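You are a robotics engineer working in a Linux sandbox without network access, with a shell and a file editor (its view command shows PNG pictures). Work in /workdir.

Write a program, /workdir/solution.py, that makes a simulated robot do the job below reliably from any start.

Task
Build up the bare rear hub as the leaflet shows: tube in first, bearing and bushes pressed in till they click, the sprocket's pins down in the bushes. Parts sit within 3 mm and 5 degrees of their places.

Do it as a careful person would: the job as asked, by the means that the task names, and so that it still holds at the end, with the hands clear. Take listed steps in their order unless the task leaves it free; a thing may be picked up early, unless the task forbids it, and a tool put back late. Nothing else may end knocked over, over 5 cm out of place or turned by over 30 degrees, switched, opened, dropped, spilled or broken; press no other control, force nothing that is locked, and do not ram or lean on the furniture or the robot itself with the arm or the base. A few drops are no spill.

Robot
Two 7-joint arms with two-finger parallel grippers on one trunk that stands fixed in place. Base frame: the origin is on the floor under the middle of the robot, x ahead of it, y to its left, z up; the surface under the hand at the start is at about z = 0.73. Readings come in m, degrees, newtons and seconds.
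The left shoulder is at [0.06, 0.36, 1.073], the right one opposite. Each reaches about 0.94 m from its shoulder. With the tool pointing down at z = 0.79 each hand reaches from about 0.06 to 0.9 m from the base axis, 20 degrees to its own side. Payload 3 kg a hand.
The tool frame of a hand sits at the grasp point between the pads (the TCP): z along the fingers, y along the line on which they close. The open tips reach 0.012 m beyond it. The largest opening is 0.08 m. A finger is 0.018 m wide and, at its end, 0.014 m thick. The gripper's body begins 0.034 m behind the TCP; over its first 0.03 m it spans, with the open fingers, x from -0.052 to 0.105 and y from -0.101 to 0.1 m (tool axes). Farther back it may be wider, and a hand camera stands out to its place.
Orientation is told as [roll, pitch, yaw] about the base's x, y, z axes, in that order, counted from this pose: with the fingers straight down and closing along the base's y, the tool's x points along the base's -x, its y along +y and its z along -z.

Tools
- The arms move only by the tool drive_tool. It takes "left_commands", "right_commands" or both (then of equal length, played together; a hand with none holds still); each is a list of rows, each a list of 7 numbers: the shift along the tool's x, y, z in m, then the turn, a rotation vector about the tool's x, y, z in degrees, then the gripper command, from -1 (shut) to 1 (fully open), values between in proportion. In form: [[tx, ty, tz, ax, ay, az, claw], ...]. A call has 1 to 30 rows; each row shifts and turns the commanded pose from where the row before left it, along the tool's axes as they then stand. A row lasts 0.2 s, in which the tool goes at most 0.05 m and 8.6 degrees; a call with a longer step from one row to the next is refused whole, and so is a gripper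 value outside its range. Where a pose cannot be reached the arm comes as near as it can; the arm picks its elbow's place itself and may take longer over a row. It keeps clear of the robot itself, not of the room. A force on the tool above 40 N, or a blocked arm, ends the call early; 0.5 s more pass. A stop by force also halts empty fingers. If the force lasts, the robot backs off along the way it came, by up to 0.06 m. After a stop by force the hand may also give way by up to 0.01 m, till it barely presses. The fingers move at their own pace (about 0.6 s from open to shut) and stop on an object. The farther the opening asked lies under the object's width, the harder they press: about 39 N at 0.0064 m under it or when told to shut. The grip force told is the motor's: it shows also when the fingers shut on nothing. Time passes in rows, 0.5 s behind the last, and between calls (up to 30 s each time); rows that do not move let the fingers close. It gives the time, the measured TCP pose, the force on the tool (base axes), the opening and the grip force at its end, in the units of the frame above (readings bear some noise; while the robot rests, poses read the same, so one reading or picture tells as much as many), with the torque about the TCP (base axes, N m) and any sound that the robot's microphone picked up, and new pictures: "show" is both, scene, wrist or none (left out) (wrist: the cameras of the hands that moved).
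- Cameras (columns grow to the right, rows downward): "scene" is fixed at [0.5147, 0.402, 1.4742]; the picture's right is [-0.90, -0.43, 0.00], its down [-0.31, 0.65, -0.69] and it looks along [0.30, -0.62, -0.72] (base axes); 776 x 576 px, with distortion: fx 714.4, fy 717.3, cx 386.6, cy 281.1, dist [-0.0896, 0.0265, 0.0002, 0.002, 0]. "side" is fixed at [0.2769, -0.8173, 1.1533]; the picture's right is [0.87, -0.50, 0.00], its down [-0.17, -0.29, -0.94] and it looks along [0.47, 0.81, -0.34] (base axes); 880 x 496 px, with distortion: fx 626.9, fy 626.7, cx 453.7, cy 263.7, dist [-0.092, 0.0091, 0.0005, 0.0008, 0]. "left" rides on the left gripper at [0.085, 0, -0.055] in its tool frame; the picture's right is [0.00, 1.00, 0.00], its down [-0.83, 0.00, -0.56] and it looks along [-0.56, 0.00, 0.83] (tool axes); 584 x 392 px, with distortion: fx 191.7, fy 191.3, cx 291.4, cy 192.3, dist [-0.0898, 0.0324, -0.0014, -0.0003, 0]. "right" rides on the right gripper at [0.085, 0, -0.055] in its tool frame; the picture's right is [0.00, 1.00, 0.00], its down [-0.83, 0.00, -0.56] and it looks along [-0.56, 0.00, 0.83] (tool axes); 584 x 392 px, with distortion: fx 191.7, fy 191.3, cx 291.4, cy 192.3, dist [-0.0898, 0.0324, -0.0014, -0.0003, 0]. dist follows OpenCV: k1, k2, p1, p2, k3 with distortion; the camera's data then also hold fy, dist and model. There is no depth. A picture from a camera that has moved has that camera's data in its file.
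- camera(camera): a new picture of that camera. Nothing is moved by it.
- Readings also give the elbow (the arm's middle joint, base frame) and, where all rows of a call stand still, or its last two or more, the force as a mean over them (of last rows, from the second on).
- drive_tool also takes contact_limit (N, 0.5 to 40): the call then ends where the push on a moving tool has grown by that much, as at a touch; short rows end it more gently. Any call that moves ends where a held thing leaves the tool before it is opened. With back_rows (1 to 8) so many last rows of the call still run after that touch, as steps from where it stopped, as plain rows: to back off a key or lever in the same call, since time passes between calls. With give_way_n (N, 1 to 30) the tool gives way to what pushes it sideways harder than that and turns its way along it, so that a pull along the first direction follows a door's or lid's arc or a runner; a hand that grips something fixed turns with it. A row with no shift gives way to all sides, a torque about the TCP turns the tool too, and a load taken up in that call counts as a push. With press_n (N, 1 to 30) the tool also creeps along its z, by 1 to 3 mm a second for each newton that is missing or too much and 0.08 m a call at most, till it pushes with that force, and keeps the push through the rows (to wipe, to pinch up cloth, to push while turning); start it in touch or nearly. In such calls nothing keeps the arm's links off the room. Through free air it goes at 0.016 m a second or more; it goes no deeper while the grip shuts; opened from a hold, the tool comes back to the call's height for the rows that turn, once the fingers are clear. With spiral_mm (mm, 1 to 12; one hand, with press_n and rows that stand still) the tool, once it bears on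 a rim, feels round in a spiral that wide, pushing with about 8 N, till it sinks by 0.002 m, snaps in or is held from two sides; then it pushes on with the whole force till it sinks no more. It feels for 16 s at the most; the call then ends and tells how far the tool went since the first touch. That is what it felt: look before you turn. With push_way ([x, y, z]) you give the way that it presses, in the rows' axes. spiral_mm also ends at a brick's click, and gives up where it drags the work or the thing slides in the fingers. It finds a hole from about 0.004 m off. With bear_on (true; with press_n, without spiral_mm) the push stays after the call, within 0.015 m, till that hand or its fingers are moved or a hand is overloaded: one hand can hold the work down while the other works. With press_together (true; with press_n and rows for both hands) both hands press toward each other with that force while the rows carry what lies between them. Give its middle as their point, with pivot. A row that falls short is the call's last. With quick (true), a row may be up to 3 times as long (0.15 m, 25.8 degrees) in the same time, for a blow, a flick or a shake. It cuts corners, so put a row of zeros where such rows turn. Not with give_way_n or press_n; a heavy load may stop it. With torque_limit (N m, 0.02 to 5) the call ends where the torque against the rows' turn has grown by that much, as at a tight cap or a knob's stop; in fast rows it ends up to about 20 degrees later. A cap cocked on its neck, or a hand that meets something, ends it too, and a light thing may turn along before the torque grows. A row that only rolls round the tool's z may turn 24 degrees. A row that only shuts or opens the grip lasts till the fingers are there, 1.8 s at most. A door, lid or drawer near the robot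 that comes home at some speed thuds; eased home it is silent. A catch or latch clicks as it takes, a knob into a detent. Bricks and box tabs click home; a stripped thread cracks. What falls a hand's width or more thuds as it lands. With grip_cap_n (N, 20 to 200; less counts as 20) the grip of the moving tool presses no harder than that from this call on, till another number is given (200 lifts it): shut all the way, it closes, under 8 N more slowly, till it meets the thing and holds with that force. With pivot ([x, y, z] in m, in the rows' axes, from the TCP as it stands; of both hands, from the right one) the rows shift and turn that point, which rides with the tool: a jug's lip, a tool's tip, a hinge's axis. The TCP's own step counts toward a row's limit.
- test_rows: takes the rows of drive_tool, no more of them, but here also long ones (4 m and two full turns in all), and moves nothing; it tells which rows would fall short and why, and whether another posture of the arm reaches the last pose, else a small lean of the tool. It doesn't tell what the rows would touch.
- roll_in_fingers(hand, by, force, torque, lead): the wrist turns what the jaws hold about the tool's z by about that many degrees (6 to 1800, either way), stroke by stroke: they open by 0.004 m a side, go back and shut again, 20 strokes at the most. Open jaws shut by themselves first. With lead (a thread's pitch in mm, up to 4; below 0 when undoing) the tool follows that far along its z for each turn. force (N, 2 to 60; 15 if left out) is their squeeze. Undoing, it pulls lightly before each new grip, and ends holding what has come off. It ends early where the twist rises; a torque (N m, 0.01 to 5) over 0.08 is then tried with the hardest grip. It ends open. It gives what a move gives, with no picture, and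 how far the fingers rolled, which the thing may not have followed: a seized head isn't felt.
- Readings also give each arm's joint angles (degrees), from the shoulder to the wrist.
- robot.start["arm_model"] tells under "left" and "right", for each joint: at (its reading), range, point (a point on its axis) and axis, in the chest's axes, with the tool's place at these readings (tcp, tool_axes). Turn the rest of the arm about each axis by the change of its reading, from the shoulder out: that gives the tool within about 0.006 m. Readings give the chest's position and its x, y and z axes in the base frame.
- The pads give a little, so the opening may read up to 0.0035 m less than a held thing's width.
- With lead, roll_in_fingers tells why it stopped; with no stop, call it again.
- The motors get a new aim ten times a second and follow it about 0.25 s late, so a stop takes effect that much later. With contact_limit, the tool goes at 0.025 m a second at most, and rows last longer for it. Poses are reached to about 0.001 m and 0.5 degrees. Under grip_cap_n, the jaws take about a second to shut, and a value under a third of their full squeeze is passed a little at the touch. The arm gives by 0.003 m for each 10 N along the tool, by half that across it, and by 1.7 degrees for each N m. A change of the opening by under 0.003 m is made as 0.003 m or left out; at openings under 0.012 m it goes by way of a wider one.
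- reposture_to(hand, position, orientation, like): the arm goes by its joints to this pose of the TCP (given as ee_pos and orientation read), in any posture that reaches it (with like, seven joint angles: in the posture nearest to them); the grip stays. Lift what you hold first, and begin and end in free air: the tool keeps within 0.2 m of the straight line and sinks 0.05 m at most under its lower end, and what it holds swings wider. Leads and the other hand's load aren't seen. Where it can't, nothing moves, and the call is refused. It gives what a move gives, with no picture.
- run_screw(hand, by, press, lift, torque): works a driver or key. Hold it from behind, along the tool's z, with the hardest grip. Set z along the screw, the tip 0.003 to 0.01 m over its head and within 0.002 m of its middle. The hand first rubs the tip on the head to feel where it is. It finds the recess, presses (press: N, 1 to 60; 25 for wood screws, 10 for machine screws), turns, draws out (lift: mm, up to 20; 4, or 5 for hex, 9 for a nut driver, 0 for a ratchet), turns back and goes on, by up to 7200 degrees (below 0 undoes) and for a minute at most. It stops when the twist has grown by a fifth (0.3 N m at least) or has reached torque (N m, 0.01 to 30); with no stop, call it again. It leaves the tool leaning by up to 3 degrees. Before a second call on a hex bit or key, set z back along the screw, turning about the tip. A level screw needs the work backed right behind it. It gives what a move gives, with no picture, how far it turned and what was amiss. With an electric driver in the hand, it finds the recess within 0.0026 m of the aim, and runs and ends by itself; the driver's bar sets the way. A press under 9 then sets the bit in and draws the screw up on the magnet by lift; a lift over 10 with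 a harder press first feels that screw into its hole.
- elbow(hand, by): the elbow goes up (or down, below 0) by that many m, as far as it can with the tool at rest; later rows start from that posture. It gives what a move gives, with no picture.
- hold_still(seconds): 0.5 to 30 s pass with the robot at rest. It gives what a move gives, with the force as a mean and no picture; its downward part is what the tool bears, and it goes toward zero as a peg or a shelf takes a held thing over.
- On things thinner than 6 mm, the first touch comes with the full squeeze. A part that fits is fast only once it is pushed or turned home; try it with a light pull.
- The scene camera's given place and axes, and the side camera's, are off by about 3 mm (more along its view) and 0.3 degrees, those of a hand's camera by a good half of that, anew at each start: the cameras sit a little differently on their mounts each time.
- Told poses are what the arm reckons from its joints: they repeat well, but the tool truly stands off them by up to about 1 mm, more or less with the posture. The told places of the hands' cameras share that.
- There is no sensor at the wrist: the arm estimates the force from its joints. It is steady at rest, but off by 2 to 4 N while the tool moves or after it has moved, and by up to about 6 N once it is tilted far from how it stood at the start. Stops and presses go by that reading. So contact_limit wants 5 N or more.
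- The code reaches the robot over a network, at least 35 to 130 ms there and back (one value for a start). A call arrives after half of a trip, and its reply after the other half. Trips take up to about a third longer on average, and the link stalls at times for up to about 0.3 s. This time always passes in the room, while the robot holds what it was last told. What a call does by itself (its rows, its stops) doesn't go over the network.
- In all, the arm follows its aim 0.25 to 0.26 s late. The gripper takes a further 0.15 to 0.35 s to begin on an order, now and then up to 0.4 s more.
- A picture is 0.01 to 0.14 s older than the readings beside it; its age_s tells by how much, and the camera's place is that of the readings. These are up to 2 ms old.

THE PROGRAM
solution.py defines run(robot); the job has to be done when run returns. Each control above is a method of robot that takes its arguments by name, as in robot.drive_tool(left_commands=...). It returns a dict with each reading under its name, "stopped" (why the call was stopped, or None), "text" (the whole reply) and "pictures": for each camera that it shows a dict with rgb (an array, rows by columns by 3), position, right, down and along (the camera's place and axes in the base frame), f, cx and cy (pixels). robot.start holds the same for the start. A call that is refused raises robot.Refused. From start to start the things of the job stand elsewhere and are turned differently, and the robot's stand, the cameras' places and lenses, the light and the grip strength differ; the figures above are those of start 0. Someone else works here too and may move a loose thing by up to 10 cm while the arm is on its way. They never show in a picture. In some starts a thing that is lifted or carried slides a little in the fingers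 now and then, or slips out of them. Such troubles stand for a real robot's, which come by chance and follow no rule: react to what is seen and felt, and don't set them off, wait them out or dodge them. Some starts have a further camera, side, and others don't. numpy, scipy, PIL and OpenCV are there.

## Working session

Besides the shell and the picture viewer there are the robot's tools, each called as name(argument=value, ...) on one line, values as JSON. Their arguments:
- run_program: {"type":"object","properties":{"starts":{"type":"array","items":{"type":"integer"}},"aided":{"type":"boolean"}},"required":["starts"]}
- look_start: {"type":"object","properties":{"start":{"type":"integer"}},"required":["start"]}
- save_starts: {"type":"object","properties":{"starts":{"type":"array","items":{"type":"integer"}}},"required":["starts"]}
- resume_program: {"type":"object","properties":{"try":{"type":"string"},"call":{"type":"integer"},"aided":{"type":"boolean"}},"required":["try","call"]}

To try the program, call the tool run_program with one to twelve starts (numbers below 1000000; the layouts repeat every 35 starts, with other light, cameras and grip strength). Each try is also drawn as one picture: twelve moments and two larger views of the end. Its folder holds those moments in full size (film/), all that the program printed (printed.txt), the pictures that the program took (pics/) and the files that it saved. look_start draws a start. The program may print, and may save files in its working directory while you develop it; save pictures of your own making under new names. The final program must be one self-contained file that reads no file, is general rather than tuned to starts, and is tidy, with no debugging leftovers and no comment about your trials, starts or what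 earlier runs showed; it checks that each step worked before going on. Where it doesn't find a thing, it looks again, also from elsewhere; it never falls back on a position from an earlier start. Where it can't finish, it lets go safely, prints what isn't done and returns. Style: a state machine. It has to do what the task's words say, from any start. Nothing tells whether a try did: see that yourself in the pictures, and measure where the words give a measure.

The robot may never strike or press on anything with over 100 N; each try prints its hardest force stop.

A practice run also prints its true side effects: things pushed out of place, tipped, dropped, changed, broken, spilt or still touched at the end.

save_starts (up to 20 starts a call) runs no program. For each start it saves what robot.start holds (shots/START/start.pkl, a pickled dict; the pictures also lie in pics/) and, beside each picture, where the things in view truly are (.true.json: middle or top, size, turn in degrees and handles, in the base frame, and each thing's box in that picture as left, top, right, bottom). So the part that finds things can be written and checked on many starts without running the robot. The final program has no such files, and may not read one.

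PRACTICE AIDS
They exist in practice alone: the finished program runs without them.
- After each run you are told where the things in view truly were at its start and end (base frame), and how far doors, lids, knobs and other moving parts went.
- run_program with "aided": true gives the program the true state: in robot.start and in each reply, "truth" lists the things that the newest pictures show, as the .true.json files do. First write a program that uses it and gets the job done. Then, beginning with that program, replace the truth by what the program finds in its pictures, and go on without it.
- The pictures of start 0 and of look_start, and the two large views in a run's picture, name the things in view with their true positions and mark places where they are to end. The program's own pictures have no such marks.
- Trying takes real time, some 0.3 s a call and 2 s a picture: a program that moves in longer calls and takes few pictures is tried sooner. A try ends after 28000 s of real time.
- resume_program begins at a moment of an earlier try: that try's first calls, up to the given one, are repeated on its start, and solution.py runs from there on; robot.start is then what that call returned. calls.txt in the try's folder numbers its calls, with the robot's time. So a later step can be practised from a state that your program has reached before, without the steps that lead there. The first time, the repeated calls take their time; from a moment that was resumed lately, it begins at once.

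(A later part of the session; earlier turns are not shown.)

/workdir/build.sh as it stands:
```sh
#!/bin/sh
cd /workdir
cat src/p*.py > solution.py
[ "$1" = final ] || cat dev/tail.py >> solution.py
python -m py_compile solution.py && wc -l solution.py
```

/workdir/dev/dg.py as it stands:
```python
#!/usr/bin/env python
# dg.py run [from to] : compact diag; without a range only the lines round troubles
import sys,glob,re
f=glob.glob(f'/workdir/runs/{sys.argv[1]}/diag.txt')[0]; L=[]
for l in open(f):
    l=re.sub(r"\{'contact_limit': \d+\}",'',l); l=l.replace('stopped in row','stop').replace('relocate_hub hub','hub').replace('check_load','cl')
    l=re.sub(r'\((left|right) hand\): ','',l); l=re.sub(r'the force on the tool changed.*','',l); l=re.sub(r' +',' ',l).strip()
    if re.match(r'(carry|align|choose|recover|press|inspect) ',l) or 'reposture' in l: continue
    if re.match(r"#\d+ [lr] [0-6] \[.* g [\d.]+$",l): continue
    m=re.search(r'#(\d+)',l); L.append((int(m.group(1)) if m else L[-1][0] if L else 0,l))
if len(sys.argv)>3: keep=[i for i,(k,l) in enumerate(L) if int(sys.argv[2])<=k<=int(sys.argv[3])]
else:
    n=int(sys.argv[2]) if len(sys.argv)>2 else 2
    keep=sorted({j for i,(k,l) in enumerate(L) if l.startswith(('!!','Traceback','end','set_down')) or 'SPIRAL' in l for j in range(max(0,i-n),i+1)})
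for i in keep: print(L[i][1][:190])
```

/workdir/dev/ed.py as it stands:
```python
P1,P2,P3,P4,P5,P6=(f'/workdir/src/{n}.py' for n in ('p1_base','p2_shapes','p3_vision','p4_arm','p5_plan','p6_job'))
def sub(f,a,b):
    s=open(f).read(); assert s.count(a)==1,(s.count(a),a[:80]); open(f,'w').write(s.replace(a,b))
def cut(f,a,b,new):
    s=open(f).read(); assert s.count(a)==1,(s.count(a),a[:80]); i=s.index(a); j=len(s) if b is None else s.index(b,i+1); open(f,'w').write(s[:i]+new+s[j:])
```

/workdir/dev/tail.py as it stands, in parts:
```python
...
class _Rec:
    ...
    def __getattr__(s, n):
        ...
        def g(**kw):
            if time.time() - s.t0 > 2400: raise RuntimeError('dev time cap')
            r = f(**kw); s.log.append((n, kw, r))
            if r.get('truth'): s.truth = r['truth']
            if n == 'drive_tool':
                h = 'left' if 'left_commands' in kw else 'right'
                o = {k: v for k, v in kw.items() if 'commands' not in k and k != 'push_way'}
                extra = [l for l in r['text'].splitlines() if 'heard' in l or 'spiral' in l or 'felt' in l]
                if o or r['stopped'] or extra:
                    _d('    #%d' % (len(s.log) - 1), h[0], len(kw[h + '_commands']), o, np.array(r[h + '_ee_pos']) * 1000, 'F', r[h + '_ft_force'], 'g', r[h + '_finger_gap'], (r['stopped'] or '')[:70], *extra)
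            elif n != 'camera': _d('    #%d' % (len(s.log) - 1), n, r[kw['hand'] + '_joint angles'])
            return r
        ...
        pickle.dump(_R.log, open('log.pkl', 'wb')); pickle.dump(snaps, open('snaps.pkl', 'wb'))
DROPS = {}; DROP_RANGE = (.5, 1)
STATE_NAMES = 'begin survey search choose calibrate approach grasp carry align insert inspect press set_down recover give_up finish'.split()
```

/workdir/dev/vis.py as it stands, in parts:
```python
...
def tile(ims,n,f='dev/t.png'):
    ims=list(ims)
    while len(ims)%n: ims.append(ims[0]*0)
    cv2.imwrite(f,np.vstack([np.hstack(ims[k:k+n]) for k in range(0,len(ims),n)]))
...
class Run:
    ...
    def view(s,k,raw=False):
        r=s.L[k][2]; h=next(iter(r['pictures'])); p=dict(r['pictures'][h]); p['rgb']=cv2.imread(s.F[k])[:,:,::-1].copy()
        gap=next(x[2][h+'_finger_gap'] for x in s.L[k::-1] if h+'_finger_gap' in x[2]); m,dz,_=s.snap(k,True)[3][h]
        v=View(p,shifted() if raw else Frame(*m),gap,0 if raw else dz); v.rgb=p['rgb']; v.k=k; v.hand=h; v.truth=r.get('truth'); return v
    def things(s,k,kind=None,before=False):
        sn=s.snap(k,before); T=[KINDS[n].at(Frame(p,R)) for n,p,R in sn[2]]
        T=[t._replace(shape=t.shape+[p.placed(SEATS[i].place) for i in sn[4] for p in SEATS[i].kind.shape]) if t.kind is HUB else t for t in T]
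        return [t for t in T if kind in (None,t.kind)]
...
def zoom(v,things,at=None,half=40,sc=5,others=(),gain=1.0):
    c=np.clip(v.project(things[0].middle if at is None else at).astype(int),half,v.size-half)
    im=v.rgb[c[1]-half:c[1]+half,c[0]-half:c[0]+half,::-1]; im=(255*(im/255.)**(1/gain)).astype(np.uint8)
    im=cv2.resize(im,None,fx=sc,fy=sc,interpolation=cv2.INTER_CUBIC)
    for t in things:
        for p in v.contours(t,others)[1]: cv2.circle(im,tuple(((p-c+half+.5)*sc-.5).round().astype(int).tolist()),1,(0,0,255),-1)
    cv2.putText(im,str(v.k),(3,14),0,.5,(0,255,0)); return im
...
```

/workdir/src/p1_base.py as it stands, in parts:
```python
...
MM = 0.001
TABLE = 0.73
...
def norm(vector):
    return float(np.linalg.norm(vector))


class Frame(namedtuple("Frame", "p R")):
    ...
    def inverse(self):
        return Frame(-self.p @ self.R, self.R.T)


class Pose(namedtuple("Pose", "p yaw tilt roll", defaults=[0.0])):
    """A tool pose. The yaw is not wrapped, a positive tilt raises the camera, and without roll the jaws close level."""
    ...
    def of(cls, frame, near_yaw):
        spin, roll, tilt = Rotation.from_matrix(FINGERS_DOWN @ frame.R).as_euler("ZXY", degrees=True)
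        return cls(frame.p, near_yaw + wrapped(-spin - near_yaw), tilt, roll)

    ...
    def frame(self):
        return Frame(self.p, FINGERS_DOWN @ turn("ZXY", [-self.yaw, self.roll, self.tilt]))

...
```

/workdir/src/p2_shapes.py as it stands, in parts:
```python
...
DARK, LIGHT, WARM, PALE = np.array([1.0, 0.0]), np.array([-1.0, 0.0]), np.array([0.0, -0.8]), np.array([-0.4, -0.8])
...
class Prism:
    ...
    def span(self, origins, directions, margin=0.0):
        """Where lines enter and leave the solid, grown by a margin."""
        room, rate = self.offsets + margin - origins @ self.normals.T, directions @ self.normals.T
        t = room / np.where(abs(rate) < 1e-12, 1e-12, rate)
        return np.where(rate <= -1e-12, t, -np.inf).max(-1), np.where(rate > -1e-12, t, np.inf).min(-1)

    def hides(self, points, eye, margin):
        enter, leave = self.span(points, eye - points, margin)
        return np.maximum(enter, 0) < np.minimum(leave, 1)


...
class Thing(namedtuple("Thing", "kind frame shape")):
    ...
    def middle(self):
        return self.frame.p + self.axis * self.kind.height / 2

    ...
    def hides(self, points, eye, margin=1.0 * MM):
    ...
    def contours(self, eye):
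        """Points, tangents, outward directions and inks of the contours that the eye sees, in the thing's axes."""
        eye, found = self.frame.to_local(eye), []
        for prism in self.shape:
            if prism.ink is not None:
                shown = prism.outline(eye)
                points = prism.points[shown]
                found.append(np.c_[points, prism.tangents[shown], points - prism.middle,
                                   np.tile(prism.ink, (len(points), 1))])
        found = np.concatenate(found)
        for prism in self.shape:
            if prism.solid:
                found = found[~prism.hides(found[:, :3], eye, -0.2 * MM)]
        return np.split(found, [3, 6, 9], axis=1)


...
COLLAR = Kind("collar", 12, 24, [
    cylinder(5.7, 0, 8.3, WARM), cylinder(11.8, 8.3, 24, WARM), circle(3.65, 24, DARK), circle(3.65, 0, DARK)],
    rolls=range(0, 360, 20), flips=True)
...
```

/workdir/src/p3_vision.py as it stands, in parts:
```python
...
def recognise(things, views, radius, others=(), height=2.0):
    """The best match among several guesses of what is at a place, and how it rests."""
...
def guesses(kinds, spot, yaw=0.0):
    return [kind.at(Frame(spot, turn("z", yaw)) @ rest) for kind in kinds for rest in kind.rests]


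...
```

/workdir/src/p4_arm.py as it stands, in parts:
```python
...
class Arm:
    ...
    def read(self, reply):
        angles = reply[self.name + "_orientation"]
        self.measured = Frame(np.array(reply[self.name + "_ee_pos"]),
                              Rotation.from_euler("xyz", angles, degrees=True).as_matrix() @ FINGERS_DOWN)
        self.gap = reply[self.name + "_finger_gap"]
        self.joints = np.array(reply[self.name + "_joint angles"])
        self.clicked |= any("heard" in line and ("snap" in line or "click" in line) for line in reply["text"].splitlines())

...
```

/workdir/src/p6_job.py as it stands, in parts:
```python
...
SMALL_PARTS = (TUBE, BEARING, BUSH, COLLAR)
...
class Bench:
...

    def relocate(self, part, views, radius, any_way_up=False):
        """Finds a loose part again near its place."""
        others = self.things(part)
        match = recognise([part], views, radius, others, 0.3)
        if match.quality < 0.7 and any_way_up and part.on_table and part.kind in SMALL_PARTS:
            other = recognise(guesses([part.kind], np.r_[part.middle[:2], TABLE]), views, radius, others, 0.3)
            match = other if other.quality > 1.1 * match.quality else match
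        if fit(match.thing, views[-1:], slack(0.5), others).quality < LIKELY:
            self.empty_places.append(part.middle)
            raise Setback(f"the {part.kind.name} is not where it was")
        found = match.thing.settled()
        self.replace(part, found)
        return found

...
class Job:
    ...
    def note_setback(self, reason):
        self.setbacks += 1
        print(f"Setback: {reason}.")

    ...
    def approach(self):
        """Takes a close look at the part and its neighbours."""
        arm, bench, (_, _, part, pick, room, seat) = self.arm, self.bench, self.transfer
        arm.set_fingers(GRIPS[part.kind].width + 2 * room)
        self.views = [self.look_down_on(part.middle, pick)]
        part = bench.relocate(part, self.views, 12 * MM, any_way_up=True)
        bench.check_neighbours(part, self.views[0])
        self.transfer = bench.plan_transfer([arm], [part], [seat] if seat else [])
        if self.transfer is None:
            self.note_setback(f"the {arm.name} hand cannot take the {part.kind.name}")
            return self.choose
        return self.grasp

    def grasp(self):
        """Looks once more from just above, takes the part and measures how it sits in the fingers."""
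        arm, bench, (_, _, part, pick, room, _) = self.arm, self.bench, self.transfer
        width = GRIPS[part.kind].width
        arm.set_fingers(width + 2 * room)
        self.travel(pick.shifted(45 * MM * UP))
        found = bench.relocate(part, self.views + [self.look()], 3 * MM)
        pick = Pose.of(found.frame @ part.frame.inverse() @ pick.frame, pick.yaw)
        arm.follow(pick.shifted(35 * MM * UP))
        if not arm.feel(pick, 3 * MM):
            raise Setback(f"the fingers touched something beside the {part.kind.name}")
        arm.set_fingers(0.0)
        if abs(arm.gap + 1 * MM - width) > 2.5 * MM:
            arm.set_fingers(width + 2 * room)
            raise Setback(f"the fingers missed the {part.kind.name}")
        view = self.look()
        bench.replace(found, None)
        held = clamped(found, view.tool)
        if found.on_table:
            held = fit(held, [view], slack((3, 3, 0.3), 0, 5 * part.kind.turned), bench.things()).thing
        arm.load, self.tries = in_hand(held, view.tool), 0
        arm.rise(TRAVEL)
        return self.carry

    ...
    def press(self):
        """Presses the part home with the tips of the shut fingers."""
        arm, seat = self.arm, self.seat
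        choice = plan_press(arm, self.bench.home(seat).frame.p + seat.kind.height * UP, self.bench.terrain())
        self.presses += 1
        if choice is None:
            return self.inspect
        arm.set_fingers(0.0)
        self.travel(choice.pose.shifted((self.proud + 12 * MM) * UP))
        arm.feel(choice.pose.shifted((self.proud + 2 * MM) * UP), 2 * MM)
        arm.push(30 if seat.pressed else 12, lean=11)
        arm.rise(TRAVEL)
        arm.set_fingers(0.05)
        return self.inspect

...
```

```bash
cd /workdir/dev && cat > t_flip.py <<'EOF'
from vis import *
import re
ims=[]
for name in sys.argv[1:]:
    r=Run(name); txt=open(r.d+'/diag.txt').read()
    ks=sorted({(int(a),b) for a,b in re.findall(r'#(\d+) relocate collar .*tilt(\d+)',txt)})
    prev=None
    for k,tilt in ks:
        v=r.view(k); t=r.things(k,COLLAR)
        t=t[0] if t else r.things(k,COLLAR,True)[0]
        others=[x for x in r.things(k) if x.kind is not COLLAR]
        V=[v] if prev is None or k-prev.k>5 else [prev,v]; prev=v
        G=guesses([COLLAR],np.r_[t.middle[:2],TABLE]); q=[]
        for g in (G[0],G[1]):
            m=recognise([g],V,6*MM,others,.3); q.append(m.quality)
            if len(sys.argv)==2: ims.append(zoom(v,[m.thing],half=25,sc=6))
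        print(name,k,'tilt',tilt,len(V),'up %.2f flip %.2f'%tuple(q))
if ims: tile(ims,6,'t.png')
EOF
python t_flip.py 013_start27; python t_flip.py 013_start{18,19,21,23,24,25,26,28,31} 012_start{5,8,11,12,13,14,15,16,17}
```

```text
013_start27 336 tilt 0 1 up 0.83 flip 0.52
013_start27 339 tilt 0 2 up 0.78 flip 0.37
013_start27 359 tilt 180 1 up 0.73 flip 0.60
013_start27 362 tilt 180 2 up 0.64 flip 0.57
013_start27 399 tilt 180 1 up 0.45 flip 0.62
013_start27 402 tilt 180 2 up 0.41 flip 0.66
013_start27 425 tilt 90 1 up 0.37 flip 0.43
013_start27 428 tilt 90 2 up 0.26 flip 0.31
013_start18 262 tilt 0 1 up 0.78 flip 0.49
013_start18 265 tilt 0 2 up 0.83 flip 0.40
013_start19 264 tilt 0 1 up 0.82 flip 0.54
013_start19 267 tilt 0 2 up 0.81 flip 0.40
013_start21 279 tilt 0 1 up 0.80 flip 0.53
013_start21 282 tilt 0 2 up 0.79 flip 0.38
013_start23 333 tilt 0 1 up 0.82 flip 0.55
013_start23 336 tilt 0 2 up 0.84 flip 0.41
013_start24 261 tilt 0 1 up 0.80 flip 0.50
013_start24 264 tilt 0 2 up 0.83 flip 0.39
013_start25 304 tilt 0 1 up 0.78 flip 0.50
013_start25 307 tilt 0 2 up 0.79 flip 0.38
013_start25 328 tilt 0 1 up 0.79 flip 0.50
013_start25 331 tilt 0 2 up 0.81 flip 0.39
013_start25 356 tilt 0 1 up 0.81 flip 0.53
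013_start25 359 tilt 0 2 up 0.84 flip 0.40
013_start26 270 tilt 0 1 up 0.82 flip 0.54
013_start26 273 tilt 0 2 up 0.77 flip 0.37
013_start28 262 tilt 0 1 up 0.84 flip 0.51
013_start28 265 tilt 0 2 up 0.83 flip 0.40
013_start31 279 tilt 0 1 up 0.76 flip 0.45
013_start31 282 tilt 0 2 up 0.82 flip 0.38
012_start5 305 tilt 0 1 up 0.72 flip 0.44
012_start5 308 tilt 0 2 up 0.80 flip 0.37
012_start8 258 tilt 0 1 up 0.84 flip 0.53
012_start8 261 tilt 0 2 up 0.85 flip 0.40
012_start11 531 tilt 0 1 up 0.83 flip 0.55
012_start11 534 tilt 0 2 up 0.84 flip 0.41
012_start12 276 tilt 0 1 up 0.83 flip 0.55
012_start12 279 tilt 0 2 up 0.83 flip 0.41
012_start13 282 tilt 0 1 up 0.75 flip 0.45
012_start13 285 tilt 0 2 up 0.79 flip 0.35
012_start14 258 tilt 0 1 up 0.72 flip 0.44
012_start14 261 tilt 0 2 up 0.76 flip 0.35
012_start15 287 tilt 0 1 up 0.81 flip 0.54
012_start15 290 tilt 0 2 up 0.82 flip 0.41
012_start16 264 tilt 0 1 up 0.81 flip 0.52
012_start16 267 tilt 0 2 up 0.80 flip 0.38
012_start17 265 tilt 0 1 up 0.82 flip 0.55
012_start17 268 tilt 0 2 up 0.81 flip 0.41
```

```bash
cd /workdir/dev && python t_flip.py 013_start27 >/dev/null
```

```text
(no output)
```

View /workdir/dev/t.png

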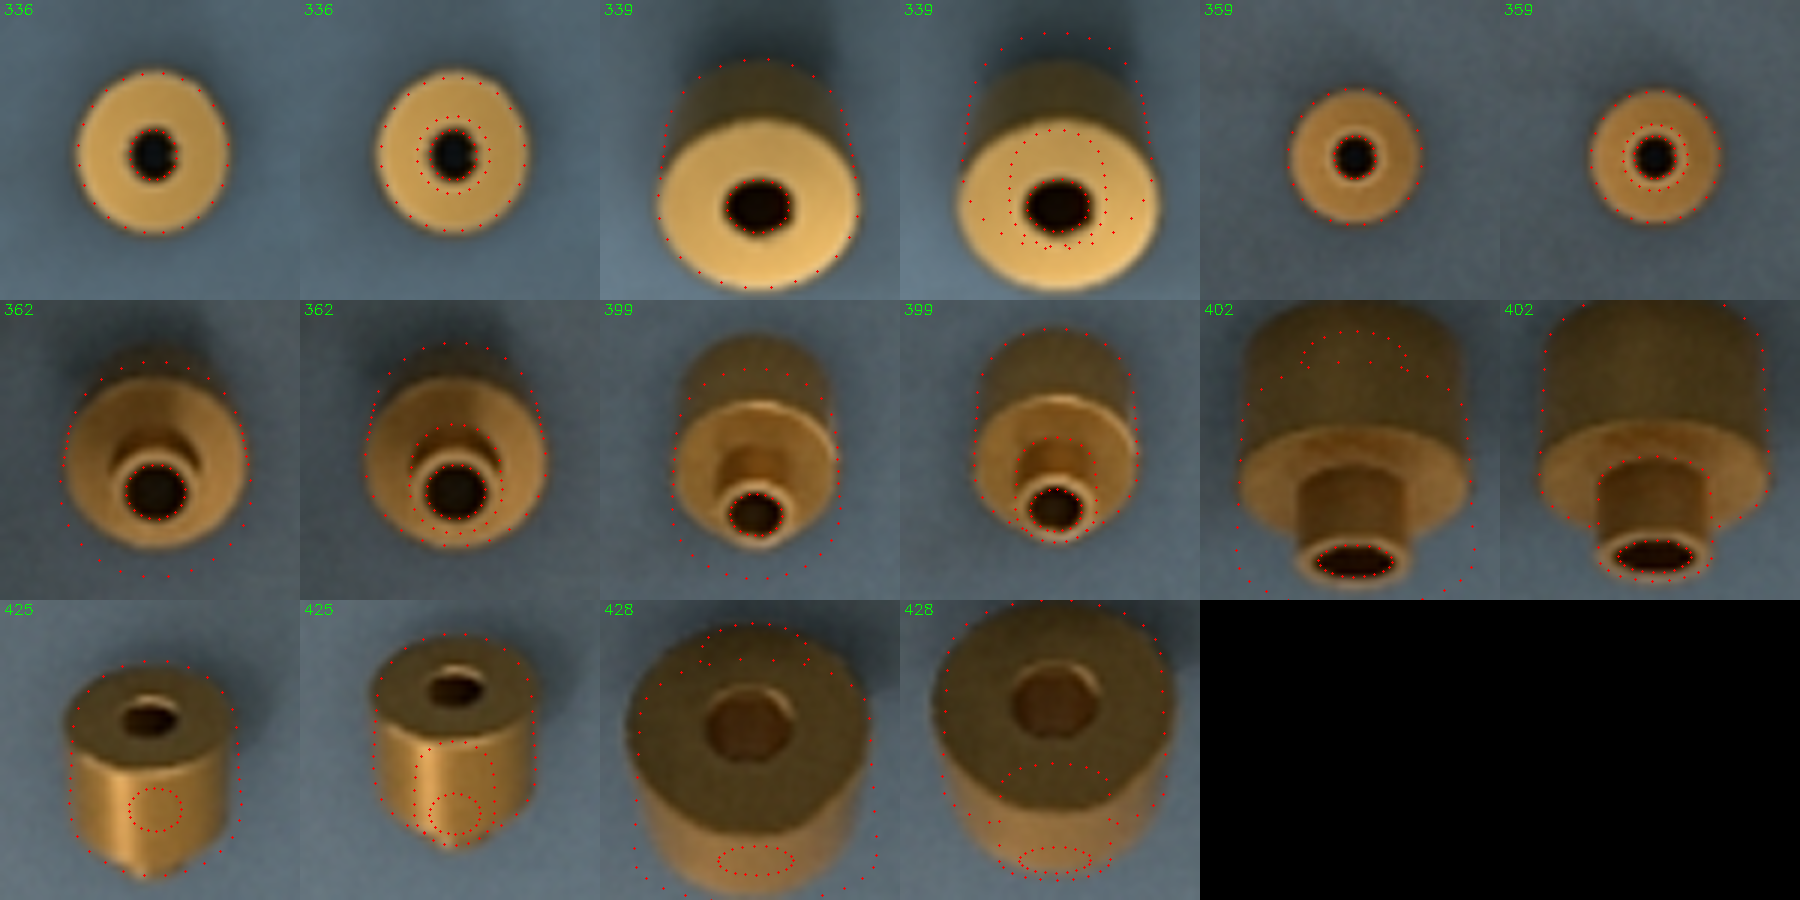

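```bash
cd /workdir && cat > dev/e6.py <<'EOF'
from ed import *
sub(P2, '''            if prism.solid:
                found = found[~prism.hides(found[:, :3], eye, -0.2 * MM)]
''', '''            if prism.solid:  # a warm outline is lost not only behind the thing, but also in front of it
                enter, leave = prism.span(found[:, :3], eye - found[:, :3], -0.2 * MM)
                found = found[np.where((found[:, 9:] == WARM).all(1), enter, np.maximum(enter, 0)) >= np.minimum(leave, 1)]
''')
sub(P6, "def relocate(self, part, views, radius, any_way_up=False):", "def relocate(self, part, views, radius):")
sub(P6, '''"""Finds a loose part again near its place."""''', '''"""Finds a loose part again near its place, whichever way up it turns out to be."""''')
sub(P6, "if match.quality < 0.7 and any_way_up and part.on_table and part.kind in SMALL_PARTS:", "if (match.quality < 0.7 or part.kind.flips) and part.on_table and part.kind in SMALL_PARTS:")
sub(P6, "12 * MM, any_way_up=True)", "12 * MM)")
sub(P6, '''        pick = Pose.of(found.frame @ part.frame.inverse() @ pick.frame, pick.yaw)
''', '''        if norm(found.axis - part.axis) > math.radians(20):
            self.note_setback(f"the {part.kind.name} lies otherwise than it seemed")
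            return self.choose
        pick = Pose.of(found.frame @ part.frame.inverse() @ pick.frame, pick.yaw)
''')
EOF
cd dev && python e6.py && cd .. && ./build.sh && cd dev && python t_flip.py 013_start27 013_start18 012_start5; cd ..; python dev/dg.py 013_start23 3 | cut -c1-190;  python dev/dg.py 013_start25 2 | cut -c1-190; python dev/dg.py 013_start21 2 | cut -c1-190
```

```text
1651 solution.py
013_start27 336 tilt 0 1 up 0.83 flip 0.72
013_start27 339 tilt 0 2 up 0.78 flip 0.53
013_start27 359 tilt 180 1 up 0.73 flip 0.83
013_start27 362 tilt 180 2 up 0.64 flip 0.81
013_start27 399 tilt 180 1 up 0.45 flip 0.79
013_start27 402 tilt 180 2 up 0.42 flip 0.82
013_start27 425 tilt 90 1 up 0.37 flip 0.46
013_start27 428 tilt 90 2 up 0.27 flip 0.35
013_start18 262 tilt 0 1 up 0.78 flip 0.68
013_start18 265 tilt 0 2 up 0.83 flip 0.57
012_start5 305 tilt 0 1 up 0.72 flip 0.61
012_start5 308 tilt 0 2 up 0.80 flip 0.52
#194 l 12 [676.5 183.8 758.4] F [1.0, 2.2, 2.8] g 0.0468
#196 fit grasp bush q0.67 err[1.2 0.2 0. ] tilt0 load [-11.8 0.5 25.8] up24.7
#197 l 10 {} [675.4 183.8 880.5] F [0.2, 1.3, 1.1] g 0.0 stop 10 the held thing left the tool; the comma
!! the bush slipped out of the fingers
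#215 relocate bush q0.68 [813.6 126.9 742.1] err[ 1.6 -0.1 0.1] tilt90
#217 l 12 [808.9 119.8 744.2] F [1.5, 1.1, 3.6] g 0.0479
#219 fit grasp bush q0.54 err[ 1.5 -0.9 -0. ] tilt90 load [-6.5 0.5 1. ] up94.8
set_down #220 t499 left
#223 l 18 [617.7 40.9 743.7] F [0.6, -0.4, 2.7] g 0.0223
!! the bush has to be taken differently
#241 relocate bush q0.79 [626.5 40.3 742. ] err[ 1.5 -0.7 0. ] tilt90
#243 l 12 [616.6 39.9 747. ] F [0.5, -0.3, 2.3] g 0.0475
#245 fit grasp bush q0.36 err[ 2. -0.2 0.1] tilt90 load [5.7 0.5 2.2] up-120.3
set_down #246 t629 left
#249 l 18 [602.1 132.6 754.6] F [0.1, 3.0, 2.5] g 0.0223
!! the bush has to be taken differently
#323 r 19 [785.5 -11.8 841.4] F [-1.7, -0.2, -7.0] g 0.0547 stop 10
#324 r 4 {'press_n': 10} [785.4 -11.7 841.2] F [-6.5, -3.0, 3.3] g 0.0547
#325 r 4 {'press_n': 10, 'spiral_mm': 3} [784.3 -11.6 826.9] F [-1.7, 1.8, -5.5] g 0.0547 stop 4 it sank and bears again, or is held fro
INS sprocket depth 16.0/16.0 off [0.1 0.2] spin 0.4 SPIRAL
#355 hub q0.79 [784.8 -12.3 773.9] err[-1.2 -1.3 -0.1] tilt0 182
#355 fit find_in_seat collar q0.64 err[-1.2 -1.3 -0.2] tilt0
finish #355 t893 right
end t896 calls 357 sim 667.0
#41 l 4 {'press_n': 10} [781.8 49.9 849.6] F [-5.9, 3.2, 9.8] g 0.016
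#42 l 4 {'press_n': 10, 'spiral_mm': 3} [780.3 50.8 832.8] F [0.4, -0.5, -0.8] g 0.016 stop 4 it sank and bears again, or is held from
INS tube depth 18.7/16.7 off [-1. -0.1] SPIRAL
grasp #191 t475 left bush [806.1 182. 744. ] c8.9 y-135 t15 r0 room12 [ -0. -40. 40.]
#194 relocate bush q0.36 [806.1 182. 744. ] err[-52.9 -54. 0. ] tilt0
!! the bush is not where it was
#252 fit grasp sprocket q0.82 err[-0.8 -0.3 0.2] tilt0 load [-7.7 0.2 41.7] up10.0
#254 l 8 {} [671.7 27.4 913.3] F [0.7, 0.8, -0.9] g 0.0 stop 6 the held thing left the tool; the comman heard: thud
!! the sprocket slipped out of the fingers
#311 fit grasp collar q0.76 err[-0.4 1.8 0. ] tilt0 load [-8.2 0.3 25.8] up20.0
#312 r 10 {} [774.7 -57.7 848.1] F [-0.8, 0.8, 0.6] g 0.0 stop 7 the held thing left the tool; the comma
!! the collar slipped out of the fingers
#335 fit grasp collar q0.74 err[-0.2 1.2 0. ] tilt0 load [-9.2 0.3 25.4] up20.0
#336 r 10 {} [776. -57.6 865.5] F [-0.8, -0.3, 0.9] g 0.0 stop 8 the held thing left the tool; the comma
!! the collar slipped out of the fingers
#380 fit find_in_seat collar q0.77 err[-0.2 1.4 0.5] tilt0
finish #380 t957 right
end t960 calls 382 sim 720.5
calibrate #11 t62 left
#19 fit calibrate hub q0.06 err[53.8 49.4 0.5] tilt0
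!! the hub is not where it was
#301 fit find_in_seat collar q0.76 err[-0.4 0.6 -0. ] tilt0
finish #301 t714 right
end t718 calls 303 sim 532.0
```

```bash
cd /workdir && sed -i "s/^DROPS = {};/DROPS = {'tube':.4,'bearing':.4,'bush':.3,'sprocket':.4,'collar':.4};/; s/> 2400: raise/> 3600: raise/" dev/tail.py && ./build.sh
```

```text
1651 solution.py
```

run_program(starts=[29,30,32,33,34,35,36,37], aided=true)

```text
start 29: the program ran to its end; ended at 1198 s after 531 calls; force stops 1, the hardest at 40 N; side effects: none; picture: runs/014_start29/film.png
truly, at the start (base frame, m): bare rear hub middle [0.789, -0.046, 0.774], turned -87.0 degrees; black bearing spacer tube middle [0.717, 0.066, 0.751], turned -79.0 degrees; rear sprocket middle [0.63, -0.232, 0.749], turned 108.0 degrees; axle collar middle [0.856, -0.176, 0.742], turned -166.0 degrees; sealed wheel bearing middle [0.666, 0.001, 0.735], turned -94.0 degrees; rubber cush bush middle [0.67, -0.075, 0.744], turned -102.0 degrees; rubber cush bush middle [0.718, 0.195, 0.744], turned -5.0 degrees; rubber cush bush middle [0.601, -0.053, 0.744], turned -106.0 degrees; rubber cush bush middle [0.801, 0.093, 0.744], turned 179.0 degrees; collar block middle [0.775, -0.22, 0.737], turned -90.0 degrees
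truly, at the end (base frame, m): bare rear hub middle [0.79, -0.048, 0.774], turned -86.0 degrees; black bearing spacer tube middle [0.79, -0.048, 0.79], turned -124.0 degrees; rear sprocket middle [0.79, -0.049, 0.801], turned -176.0 degrees; axle collar middle [0.785, -0.134, 0.747], turned 136.0 degrees; sealed wheel bearing middle [0.79, -0.048, 0.816], turned -101.0 degrees; rubber cush bush middle [0.817, -0.018, 0.784], turned -42.0 degrees; rubber cush bush middle [0.82, -0.075, 0.784], turned -80.0 degrees; rubber cush bush middle [0.76, -0.022, 0.784], turned -12.0 degrees; rubber cush bush middle [0.764, -0.078, 0.784], turned 45.0 degrees; blue plastic tray middle [0.76, 0.495, 0.745], turned -90.0 degrees
Setback: test drop.
Setback: the bearing did not go in.
Setback: test drop.
Setback: the bush is not where it was.
Setback: the fingers missed the sprocket.
Setback: test drop.
Setback: the collar is not where it was.
Setback: the collar is not where it was.
Setback: the collar is out of reach.
Setback: the collar is not where it was.
Setback: the collar is not where it was.
Setback: the collar is out of reach.
Setback: the collar is not where it was.
Setback: the collar is not where it was.
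Not done: collar.

start 30: the program ran to its end; ended at 629 s after 342 calls; force stops 0; side effects: none; picture: runs/014_start30/film.png
truly, at the start (base frame, m): bare rear hub middle [0.686, -0.167, 0.774], turned 5.0 degrees; black bearing spacer tube middle [0.802, -0.21, 0.751], turned -1.0 degrees; rear sprocket middle [0.639, -0.344, 0.749], turned 10.0 degrees; axle collar middle [0.693, -0.002, 0.742], turned 3.0 degrees; sealed wheel bearing middle [0.586, 0.056, 0.735], turned 92.0 degrees; rubber cush bush middle [0.572, -0.013, 0.744], turned -45.0 degrees; rubber cush bush middle [0.644, 0.059, 0.744], turned -57.0 degrees; rubber cush bush middle [0.645, -0.057, 0.744], turned 90.0 degrees; rubber cush bush middle [0.821, 0.14, 0.744], turned 115.0 degrees; collar block middle [0.775, -0.32, 0.737], turned -90.0 degrees
truly, at the end (base frame, m): bare rear hub middle [0.686, -0.167, 0.774], turned 5.0 degrees; black bearing spacer tube middle [0.686, -0.167, 0.79], turned -28.0 degrees; rear sprocket middle [0.685, -0.167, 0.801], turned 95.0 degrees; axle collar middle [0.685, -0.167, 0.825], turned 18.0 degrees; sealed wheel bearing middle [0.686, -0.167, 0.816], turned 71.0 degrees; rubber cush bush middle [0.716, -0.193, 0.784], turned -122.0 degrees; rubber cush bush middle [0.712, -0.137, 0.784], turned 153.0 degrees; rubber cush bush middle [0.66, -0.198, 0.784], turned -15.0 degrees; rubber cush bush middle [0.655, -0.141, 0.784], turned 71.0 degrees; blue plastic tray middle [0.76, 0.395, 0.745], turned -90.0 degrees
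Setback: test drop.
Setback: test drop.
The hub is built up.

start 32: the program ran to its end; ended at 921 s after 358 calls; force stops 0; side effects: none; picture: runs/014_start32/film.png
truly, at the start (base frame, m): bare rear hub middle [0.784, -0.116, 0.774], turned -83.0 degrees; black bearing spacer tube middle [0.855, -0.241, 0.751], turned 42.0 degrees; rear sprocket middle [0.621, -0.305, 0.749], turned 7.0 degrees; axle collar middle [0.848, 0.033, 0.742], turned -138.0 degrees; sealed wheel bearing middle [0.584, -0.181, 0.735], turned -53.0 degrees; rubber cush bush middle [0.645, 0.068, 0.744], turned 69.0 degrees; rubber cush bush middle [0.646, -0.194, 0.744], turned 68.0 degrees; rubber cush bush middle [0.614, -0.066, 0.744], turned 23.0 degrees; rubber cush bush middle [0.663, -0.133, 0.744], turned 108.0 degrees; collar block middle [0.775, -0.27, 0.737], turned -90.0 degrees
truly, at the end (base frame, m): bare rear hub middle [0.784, -0.116, 0.774], turned -83.0 degrees; black bearing spacer tube middle [0.783, -0.117, 0.79], turned 42.0 degrees; rear sprocket middle [0.621, -0.305, 0.749], turned 7.0 degrees; axle collar middle [0.848, 0.033, 0.742], turned -138.0 degrees; sealed wheel bearing middle [0.784, -0.116, 0.816], turned 22.0 degrees; rubber cush bush middle [0.759, -0.148, 0.784], turned -82.0 degrees; rubber cush bush middle [0.752, -0.092, 0.784], turned -36.0 degrees; rubber cush bush middle [0.813, -0.086, 0.798], turned 76.0 degrees; rubber cush bush middle [0.815, -0.141, 0.784], turned 93.0 degrees; blue plastic tray middle [0.76, 0.445, 0.745], turned -90.0 degrees
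Setback: test drop.
Setback: the bush is out of reach.
Setback: the bush is out of reach.
Setback: the bush is out of reach.
Setback: the bush is out of reach.
Setback: the bush is out of reach.
Setback: the bush is out of reach.
Setback: the bush is out of reach.
Setback: the bush is out of reach.
Setback: the right hand cannot take the bush.
Not done: bush, sprocket, collar.

start 33: the program ran to its end; ended at 1518 s after 567 calls; force stops 0; side effects: rh collar on the floor; picture: runs/014_start33/film.png
truly, at the start (base frame, m): bare rear hub middle [0.772, 0.024, 0.774], turned -105.0 degrees; black bearing spacer tube middle [0.65, 0.05, 0.751], turned -14.0 degrees; rear sprocket middle [0.638, -0.214, 0.749], turned -180.0 degrees; axle collar middle [0.65, -0.014, 0.742], turned 9.0 degrees; sealed wheel bearing middle [0.675, 0.156, 0.735], turned -120.0 degrees; rubber cush bush middle [0.786, -0.099, 0.744], turned 52.0 degrees; rubber cush bush middle [0.776, 0.214, 0.744], turned 23.0 degrees; rubber cush bush middle [0.825, 0.243, 0.744], turned 123.0 degrees; rubber cush bush middle [0.624, -0.117, 0.744], turned -97.0 degrees; collar block middle [0.775, -0.17, 0.737], turned -90.0 degrees
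truly, at the end (base frame, m): bare rear hub middle [0.771, 0.025, 0.774], turned -105.0 degrees; black bearing spacer tube middle [0.771, 0.025, 0.79], turned -43.0 degrees; rear sprocket middle [0.772, 0.025, 0.801], turned -105.0 degrees; axle collar middle [0.661, -0.193, 0.012], turned 12.0 degrees; sealed wheel bearing middle [0.771, 0.025, 0.816], turned 175.0 degrees; rubber cush bush middle [0.737, 0.005, 0.784], turned 142.0 degrees; rubber cush bush middle [0.806, 0.045, 0.784], turned 53.0 degrees; rubber cush bush middle [0.791, -0.01, 0.784], turned 63.0 degrees; rubber cush bush middle [0.751, 0.059, 0.784], turned -51.0 degrees
Setback: test drop.
Setback: test drop.
Setback: test drop.
Setback: the collar is not where it was.
Setback: the collar is out of reach.
Setback: the collar is not in sight.
Setback: the collar is not in sight.
Setback: the collar is out of reach.
Setback: the collar is not where it was.
Setback: the collar is not in sight.
Setback: the collar is not where it was.
Not done: collar.

start 34: the program ran to its end; ended at 1011 s after 480 calls; force stops 0; side effects: none; picture: runs/014_start34/film.png
truly, at the start (base frame, m): bare rear hub middle [0.645, 0.017, 0.774], turned 6.0 degrees; black bearing spacer tube middle [0.646, 0.328, 0.751], turned 143.0 degrees; rear sprocket middle [0.623, -0.163, 0.749], turned -97.0 degrees; axle collar middle [0.769, -0.185, 0.742], turned 44.0 degrees; sealed wheel bearing middle [0.619, 0.267, 0.735], turned 18.0 degrees; rubber cush bush middle [0.626, 0.147, 0.744], turned -146.0 degrees; rubber cush bush middle [0.811, 0.009, 0.744], turned -15.0 degrees; rubber cush bush middle [0.813, 0.219, 0.744], turned -83.0 degrees; rubber cush bush middle [0.55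, 0.227, 0.744], turned 157.0 degrees; collar block middle [0.775, -0.12, 0.737], turned -90.0 degrees
truly, at the end (base frame, m): bare rear hub middle [0.645, 0.018, 0.774], turned 6.0 degrees; black bearing spacer tube middle [0.645, 0.018, 0.79], turned 1.0 degrees; rear sprocket middle [0.645, 0.017, 0.801], turned 96.0 degrees; axle collar middle [0.645, 0.018, 0.825], turned 119.0 degrees; sealed wheel bearing middle [0.645, 0.018, 0.816], turned -119.0 degrees; rubber cush bush middle [0.614, 0.043, 0.784], turned -179.0 degrees; rubber cush bush middle [0.62, -0.014, 0.784], turned -120.0 degrees; rubber cush bush middle [0.67, 0.049, 0.784], turned -37.0 degrees; rubber cush bush middle [0.676, -0.008, 0.784], turned 38.0 degrees
Setback: test drop.
Setback: the tube has shifted in the fingers.
Setback: the tube has to be taken differently.
Setback: the bearing is not where it was.
Setback: test drop.
Setback: test drop.
Setback: test drop.
Setback: the sprocket did not go in.
Setback: the hub is not where it was.
The hub is built up.

start 35: the program ran to its end; ended at 1296 s after 572 calls; force stops 0; side effects: none; picture: runs/014_start35/film.png
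truly, at the start (base frame, m): bare rear hub middle [0.833, -0.131, 0.774], turned -86.0 degrees; black bearing spacer tube middle [0.756, 0.088, 0.751], turned 107.0 degrees; rear sprocket middle [0.682, -0.326, 0.749], turned -73.0 degrees; axle collar middle [0.628, -0.167, 0.742], turned 150.0 degrees; sealed wheel bearing middle [0.849, 0.008, 0.735], turned 8.0 degrees; rubber cush bush middle [0.694, -0.198, 0.744], turned -66.0 degrees; rubber cush bush middle [0.638, -0.076, 0.744], turned 119.0 degrees; rubber cush bush middle [0.686, -0.135, 0.744], turned 37.0 degrees; rubber cush bush middle [0.709, -0.007, 0.744], turned 23.0 degrees; blue plastic tray middle [0.81, 0.395, 0.745], turned -90.0 degrees; collar block middle [0.825, -0.32, 0.737], turned -90.0 degrees
truly, at the end (base frame, m): bare rear hub middle [0.832, -0.131, 0.774], turned -85.0 degrees; black bearing spacer tube middle [0.832, -0.131, 0.79], turned -71.0 degrees; rear sprocket middle [0.832, -0.131, 0.801], turned 95.0 degrees; axle collar middle [0.745, -0.146, 0.742], turned -176.0 degrees; sealed wheel bearing middle [0.832, -0.131, 0.816], turned 76.0 degrees; rubber cush bush middle [0.858, -0.1, 0.784], turned 10.0 degrees; rubber cush bush middle [0.806, -0.161, 0.784], turned -1.0 degrees; rubber cush bush middle [0.802, -0.105, 0.784], turned 23.0 degrees; rubber cush bush middle [0.862, -0.156, 0.784], turned -17.0 degrees
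Setback: test drop.
Setback: the bearing has to be taken differently.
Setback: test drop.
Setback: test drop.
Setback: test drop.
Setback: the sprocket is out of reach.
Setback: test drop.
Setback: the collar is not where it was.
Setback: the collar is not where it was.
Setback: the collar is not where it was.
Setback: the collar is not where it was.
Setback: the collar is not where it was.
Setback: the collar is not where it was.
Setback: the collar is not where it was.
Setback: the collar is not where it was.
Not done: collar.

start 36: the program ran to its end; ended at 675 s after 364 calls; force stops 1, the hardest at 40 N; side effects: none; picture: runs/014_start36/film.png
truly, at the start (base frame, m): bare rear hub middle [0.786, 0.048, 0.774], turned -92.0 degrees; black bearing spacer tube middle [0.722, 0.158, 0.751], turned 61.0 degrees; rear sprocket middle [0.631, -0.191, 0.749], turned 19.0 degrees; axle collar middle [0.617, 0.046, 0.742], turned -124.0 degrees; sealed wheel bearing middle [0.797, 0.228, 0.735], turned 83.0 degrees; rubber cush bush middle [0.576, -0.02, 0.744], turned 2.0 degrees; rubber cush bush middle [0.621, 0.159, 0.744], turned -159.0 degrees; rubber cush bush middle [0.681, -0.018, 0.744], turned -83.0 degrees; rubber cush bush middle [0.664, 0.26, 0.744], turned 3.0 degrees; collar block middle [0.775, -0.17, 0.737], turned -90.0 degrees; rear hub leaflet middle [0.976, 0.011, 0.863], turned -90.0 degrees
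truly, at the end (base frame, m): bare rear hub middle [0.784, 0.048, 0.774], turned -91.0 degrees; black bearing spacer tube middle [0.785, 0.049, 0.79], turned -32.0 degrees; rear sprocket middle [0.785, 0.048, 0.801], turned -1.0 degrees; axle collar middle [0.785, 0.048, 0.825], turned -153.0 degrees; sealed wheel bearing middle [0.784, 0.048, 0.816], turned -39.0 degrees; rubber cush bush middle [0.755, 0.021, 0.784], turned -133.0 degrees; rubber cush bush middle [0.812, 0.019, 0.784], turned 110.0 degrees; rubber cush bush middle [0.813, 0.076, 0.784], turned -28.0 degrees; rubber cush bush middle [0.757, 0.077, 0.784], turned 178.0 degrees
Setback: test drop.
Setback: test drop.
Setback: test drop.
The hub is built up.

start 37: the program ran to its end; ended at 1045 s after 506 calls; force stops 0; side effects: none; picture: runs/014_start37/film.png
truly, at the start (base frame, m): bare rear hub middle [0.762, -0.075, 0.774], turned -87.0 degrees; black bearing spacer tube middle [0.723, 0.036, 0.751], turned 4.0 degrees; rear sprocket middle [0.63, -0.285, 0.749], turned -88.0 degrees; axle collar middle [0.771, -0.359, 0.742], turned 123.0 degrees; sealed wheel bearing middle [0.679, 0.077, 0.735], turned -3.0 degrees; rubber cush bush middle [0.788, 0.168, 0.744], turned 169.0 degrees; rubber cush bush middle [0.647, -0.032, 0.744], turned -2.0 degrees; rubber cush bush middle [0.626, 0.032, 0.744], turned 74.0 degrees; rubber cush bush middle [0.58, -0.029, 0.744], turned -110.0 degrees; collar block middle [0.775, -0.27, 0.737], turned -90.0 degrees
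truly, at the end (base frame, m): bare rear hub middle [0.761, -0.075, 0.774], turned -87.0 degrees; black bearing spacer tube middle [0.762, -0.076, 0.79], turned -46.0 degrees; rear sprocket middle [0.63, -0.285, 0.749], turned -88.0 degrees; axle collar middle [0.771, -0.359, 0.742], turned 123.0 degrees; sealed wheel bearing middle [0.761, -0.075, 0.816], turned -19.0 degrees; rubber cush bush middle [0.783, 0.14, 0.742], turned 177.0 degrees; rubber cush bush middle [0.791, -0.102, 0.784], turned -60.0 degrees; rubber cush bush middle [0.735, -0.105, 0.784], turned -77.0 degrees; rubber cush bush middle [0.788, -0.046, 0.784], turned -51.0 degrees; blue plastic tray middle [0.761, 0.448, 0.745], turned -90.0 degrees
Setback: test drop.
Setback: the tube slipped out of the fingers.
Setback: the tube has to be taken differently.
Setback: the bush slipped out of the fingers.
Setback: the bush is not where it was.
Setback: test drop.
Setback: the fingers touched something beside the bush.
Setback: the fingers touched something beside the bush.
Setback: the fingers touched something beside the bush.
Setback: the fingers touched something beside the bush.
Setback: the fingers touched something beside the bush.
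Setback: the fingers touched something beside the bush.
Setback: the fingers touched something beside the bush.
Setback: the fingers touched something beside the bush.
Setback: the fingers touched something beside the bush.
Not done: bush, sprocket, collar.
```

```bash
cd /workdir; python dev/dg.py 014_start37 4 | cut -c1-170 | sed -n 22,60p; echo; python dev/dg.py 014_start35 3 | cut -c1-170 | sed -n 1,50p
```

```text
#257 l 10 {} [789. 167.1 828. ] F [0.0, -0.7, -1.1] g 0.0 stop 6 the held thing left the tool; the comman
!! the bush slipped out of the fingers
#271 relocate bush q0.85 [581.4 -30.6 744. ] err[ 1.4 -1.6 0. ] tilt0
grasp #271 t664 right bush [581.4 -30.6 744. ] c8.1 y150 t15 r0 room12 [ 0. 40. 40.]
#274 relocate bush q0.39 [581.4 -30.6 744. ] err[-15.6 80.4 0. ] tilt0
#274 relocate bush q0.39 [581.4 -30.6 744. ] err[-15.6 80.4 0. ] tilt0
!! the bush is not where it was
grasp #287 t741 right bush [ 597.7 -113.2 744. ] c8.2 y135 t15 r0 room12 [ 0. 40. 40.]
#290 relocate bush q0.90 [ 597.5 -113.2 744.1] err[ 0.5 -2.2 0.1] tilt0
#292 r 12 [ 596.1 -111.9 755.3] F [0.0, 0.4, -0.3] g 0.0468
#294 fit grasp bush q0.72 err[ 0.3 -1.5 0. ] tilt0 load [-6.6 0.1 26. ] up15.0
!! DROP bush [ 653.3 -111.6 880. ]
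#297 r 1 {} [ 651.4 -110.8 878.8] F [-0.6, 1.2, -1.1] g 0.08 heard: thud
!! test drop
#348 relocate bush q0.81 [783.5 140.3 741.9] err[ 0.5 0.3 -0.1] tilt90
grasp #348 t892 left bush [783.5 140.3 742. ] c43.2 y-93 t-30 r0 room12 [-40. 0. 40.]
#351 relocate bush q0.78 [783.6 140.2 742.1] err[0.6 0.2 0.1] tilt90
#353 l 12 [785.1 148. 761.9] F [-0.5, 0.1, 3.0] g 0.0479 stop 10
!! the fingers touched something beside the bush
#367 relocate bush q0.81 [783.6 140.2 741.9] err[ 0.6 0.2 -0.1] tilt90
grasp #367 t939 left bush [783.6 140.2 742. ] c43.2 y-93 t-30 r0 room12 [-40. 0. 40.]
#370 relocate bush q0.76 [783.7 140.1 742. ] err[0.7 0.1 0. ] tilt90
#372 l 12 [784.8 148.5 762.6] F [2.1, 1.2, 3.4] g 0.0479 stop 10
!! the fingers touched something beside the bush
#388 relocate bush q0.82 [783.6 140.3 741.9] err[ 0.6 0.3 -0.1] tilt90
grasp #388 t1010 left bush [783.6 140.3 742. ] c43.2 y-92 t-30 r0 room12 [-40. 0. 40.]
#391 relocate bush q0.77 [783.6 140.3 742. ] err[ 0.6 0.3 -0. ] tilt90
#393 l 12 [784.3 148.2 762.8] F [2.3, 1.0, 1.0] g 0.0479 stop 9
!! the fingers touched something beside the bush
#407 relocate bush q0.80 [783.4 140.2 741.9] err[ 0.4 0.2 -0.1] tilt90
grasp #407 t1081 left bush [783.4 140.2 742. ] c43.2 y-93 t-30 r0 room12 [-40. 0. 40.]
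#410 relocate bush q0.74 [783.7 140.1 742. ] err[0.7 0.1 0. ] tilt90
#412 l 12 [784.5 147.5 762.2] F [1.7, 1.0, 2.3] g 0.0479 stop 10
!! the fingers touched something beside the bush
#427 relocate bush q0.81 [783.1 140.5 741.9] err[ 0.1 0.5 -0.1] tilt90
grasp #427 t1158 left bush [783.1 140.5 742. ] c43.2 y-93 t-30 r0 room12 [-40. 0. 40.]
#430 relocate bush q0.74 [783.4 140.4 742. ] err[ 0.4 0.4 -0. ] tilt90
#432 l 12 [783.6 148.6 761.3] F [2.0, 0.9, 1.9] g 0.0479 stop 10
!! the fingers touched something beside the bush

#29 relocate tube q0.75 [757.3 87.3 751. ] err[ 1.3 -0.7 -0. ] tilt0
#31 r 12 [756.3 88.3 769.5] F [1.1, 1.4, 0.8] g 0.0409
#33 fit grasp tube q0.71 err[ 1.1 0.2 -0. ] tilt0 load [-16.4 0. 35.9] up25.1
!! DROP tube [ 749.2 -116.5 880. ]
!! test drop
#83 relocate bearing q0.86 [849. 8.4 734.9] err[ 0. 0.4 -0.1] tilt0
#85 l 12 [849.1 8. 749.6] F [-1.6, -0.1, 2.2] g 0.056
#87 fit grasp bearing q0.68 err[ 0.1 0.6 -0.1] tilt0 load [-10.9 -0.2 15.9] up34.9
set_down #88 t273 left
#91 l 18 [766.4 67.9 749.3] F [-0.2, 1.6, 3.2] g 0.0307
!! the bearing has to be taken differently
#110 relocate bearing q0.86 [767.5 67.3 735. ] err[ 1.5 0.3 -0. ] tilt0
#112 r 13 [767. 67.6 749.6] F [2.0, 0.3, 0.9] g 0.056
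#114 fit grasp bearing q0.78 err[ 1.4 0.1 -0. ] tilt0 load [-8.9 -0.2 17.9] up25.0
!! DROP bearing [754. -76.6 880. ]
#117 r 1 {} [753.3 -77. 879.5] F [1.1, 3.3, 0.0] g 0.0798 heard: thud
!! test drop
#183 r 16 [ 803.2 -105.3 814. ] F [2.2, 0.7, 0.6] g 0.0232 stop 11
#184 r 4 {'press_n': 10} [ 803.1 -105.1 813.8] F [-3.3, 0.4, 10.3] g 0.0232
#185 r 4 {'press_n': 10, 'spiral_mm': 3} [ 802.2 -105.2 803.6] F [1.0, 0.3, 2.4] g 0.0232 stop 4 it sank and bears again, or is held fro
INS bush depth 13.8/13.2 off [-1.4 0.4] SPIRAL
#241 relocate bush q0.90 [709.7 -7.7 744. ] err[ 0.7 -0.7 -0. ] tilt0
#243 r 12 [707.4 -6.5 755.8] F [1.9, 0.4, 2.1] g 0.0496
#245 fit grasp bush q0.73 err[ 0.3 -1. 0. ] tilt0 load [-5.8 -0.1 25.9] up14.6
!! DROP bush [ 838. -133.3 880. ]
!! test drop
#344 relocate sprocket q0.91 [ 682.6 -326.9 748.9] err[ 0.6 -0.9 -0.1] tilt0
#346 r 12 [ 681.6 -326.4 774.4] F [1.2, -0.5, 2.1] g 0.0795
#348 fit grasp sprocket q0.87 err[1. 0.2 0. ] tilt0 load [-11.4 -0.1 42.8] up15.1
!! DROP sprocket [ 772.5 -209.7 898. ]
!! test drop
#368 elbow [16.4, 56.9, -11.4, 53.8, 42.2, 69.7, 85.1]
#371 fit find_in_seat sprocket q0.15 err[ 57. 100.9 57.1] tilt27
#371 stray sprocket q0.60 [ 804.4 -146.9 756.1] tilt47 err[28.4 86.1 -5.9] tilt27 n9261 t52
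!! the sprocket is out of reach
#429 relocate collar q0.85 [ 628.7 -167.2 742. ] err[ 0.7 -0.2 0. ] tilt0
#431 r 12 [ 628. -166.2 755.4] F [0.4, 0.2, 0.0] g 0.0478
#433 fit grasp collar q0.77 err[ 0.6 -0.2 -0. ] tilt0 load [-6.2 -0.1 24.7] up15.0
!! DROP collar [ 745.3 -146.9 880. ]
#436 r 1 {} [ 744.6 -146. 879.9] F [0.5, 0.7, 0.4] g 0.08 heard: thud
!! test drop
grasp #454 t1388 right collar [ 745.8 -146.4 742. ] c4.4 y195 t15 r0 room12 [ 0. 0. 83.]
#457 relocate collar q0.83 [ 745.8 -146.4 742. ] err[ 0.8 -0.4 -0. ] tilt0
#457 relocate collar q0.83 [ 745.8 -146.4 742. ] err[ 0.8 -0.4 -0. ] tilt0
!! the collar is not where it was
grasp #470 t1435 right collar [ 745.7 -146.7 742. ] c4.4 y195 t15 r0 room12 [ 0. 0. 83.]
#473 relocate collar q0.83 [ 745.7 -146.7 742. ] err[ 0.7 -0.7 -0. ] tilt0
#473 relocate collar q0.83 [ 745.7 -146.7 742. ] err[ 0.7 -0.7 -0. ] tilt0
!! the collar is not where it was
grasp #486 t1494 right collar [ 745.8 -146.8 742. ] c4.4 y195 t15 r0 room12 [ 0. 0. 83.]
```

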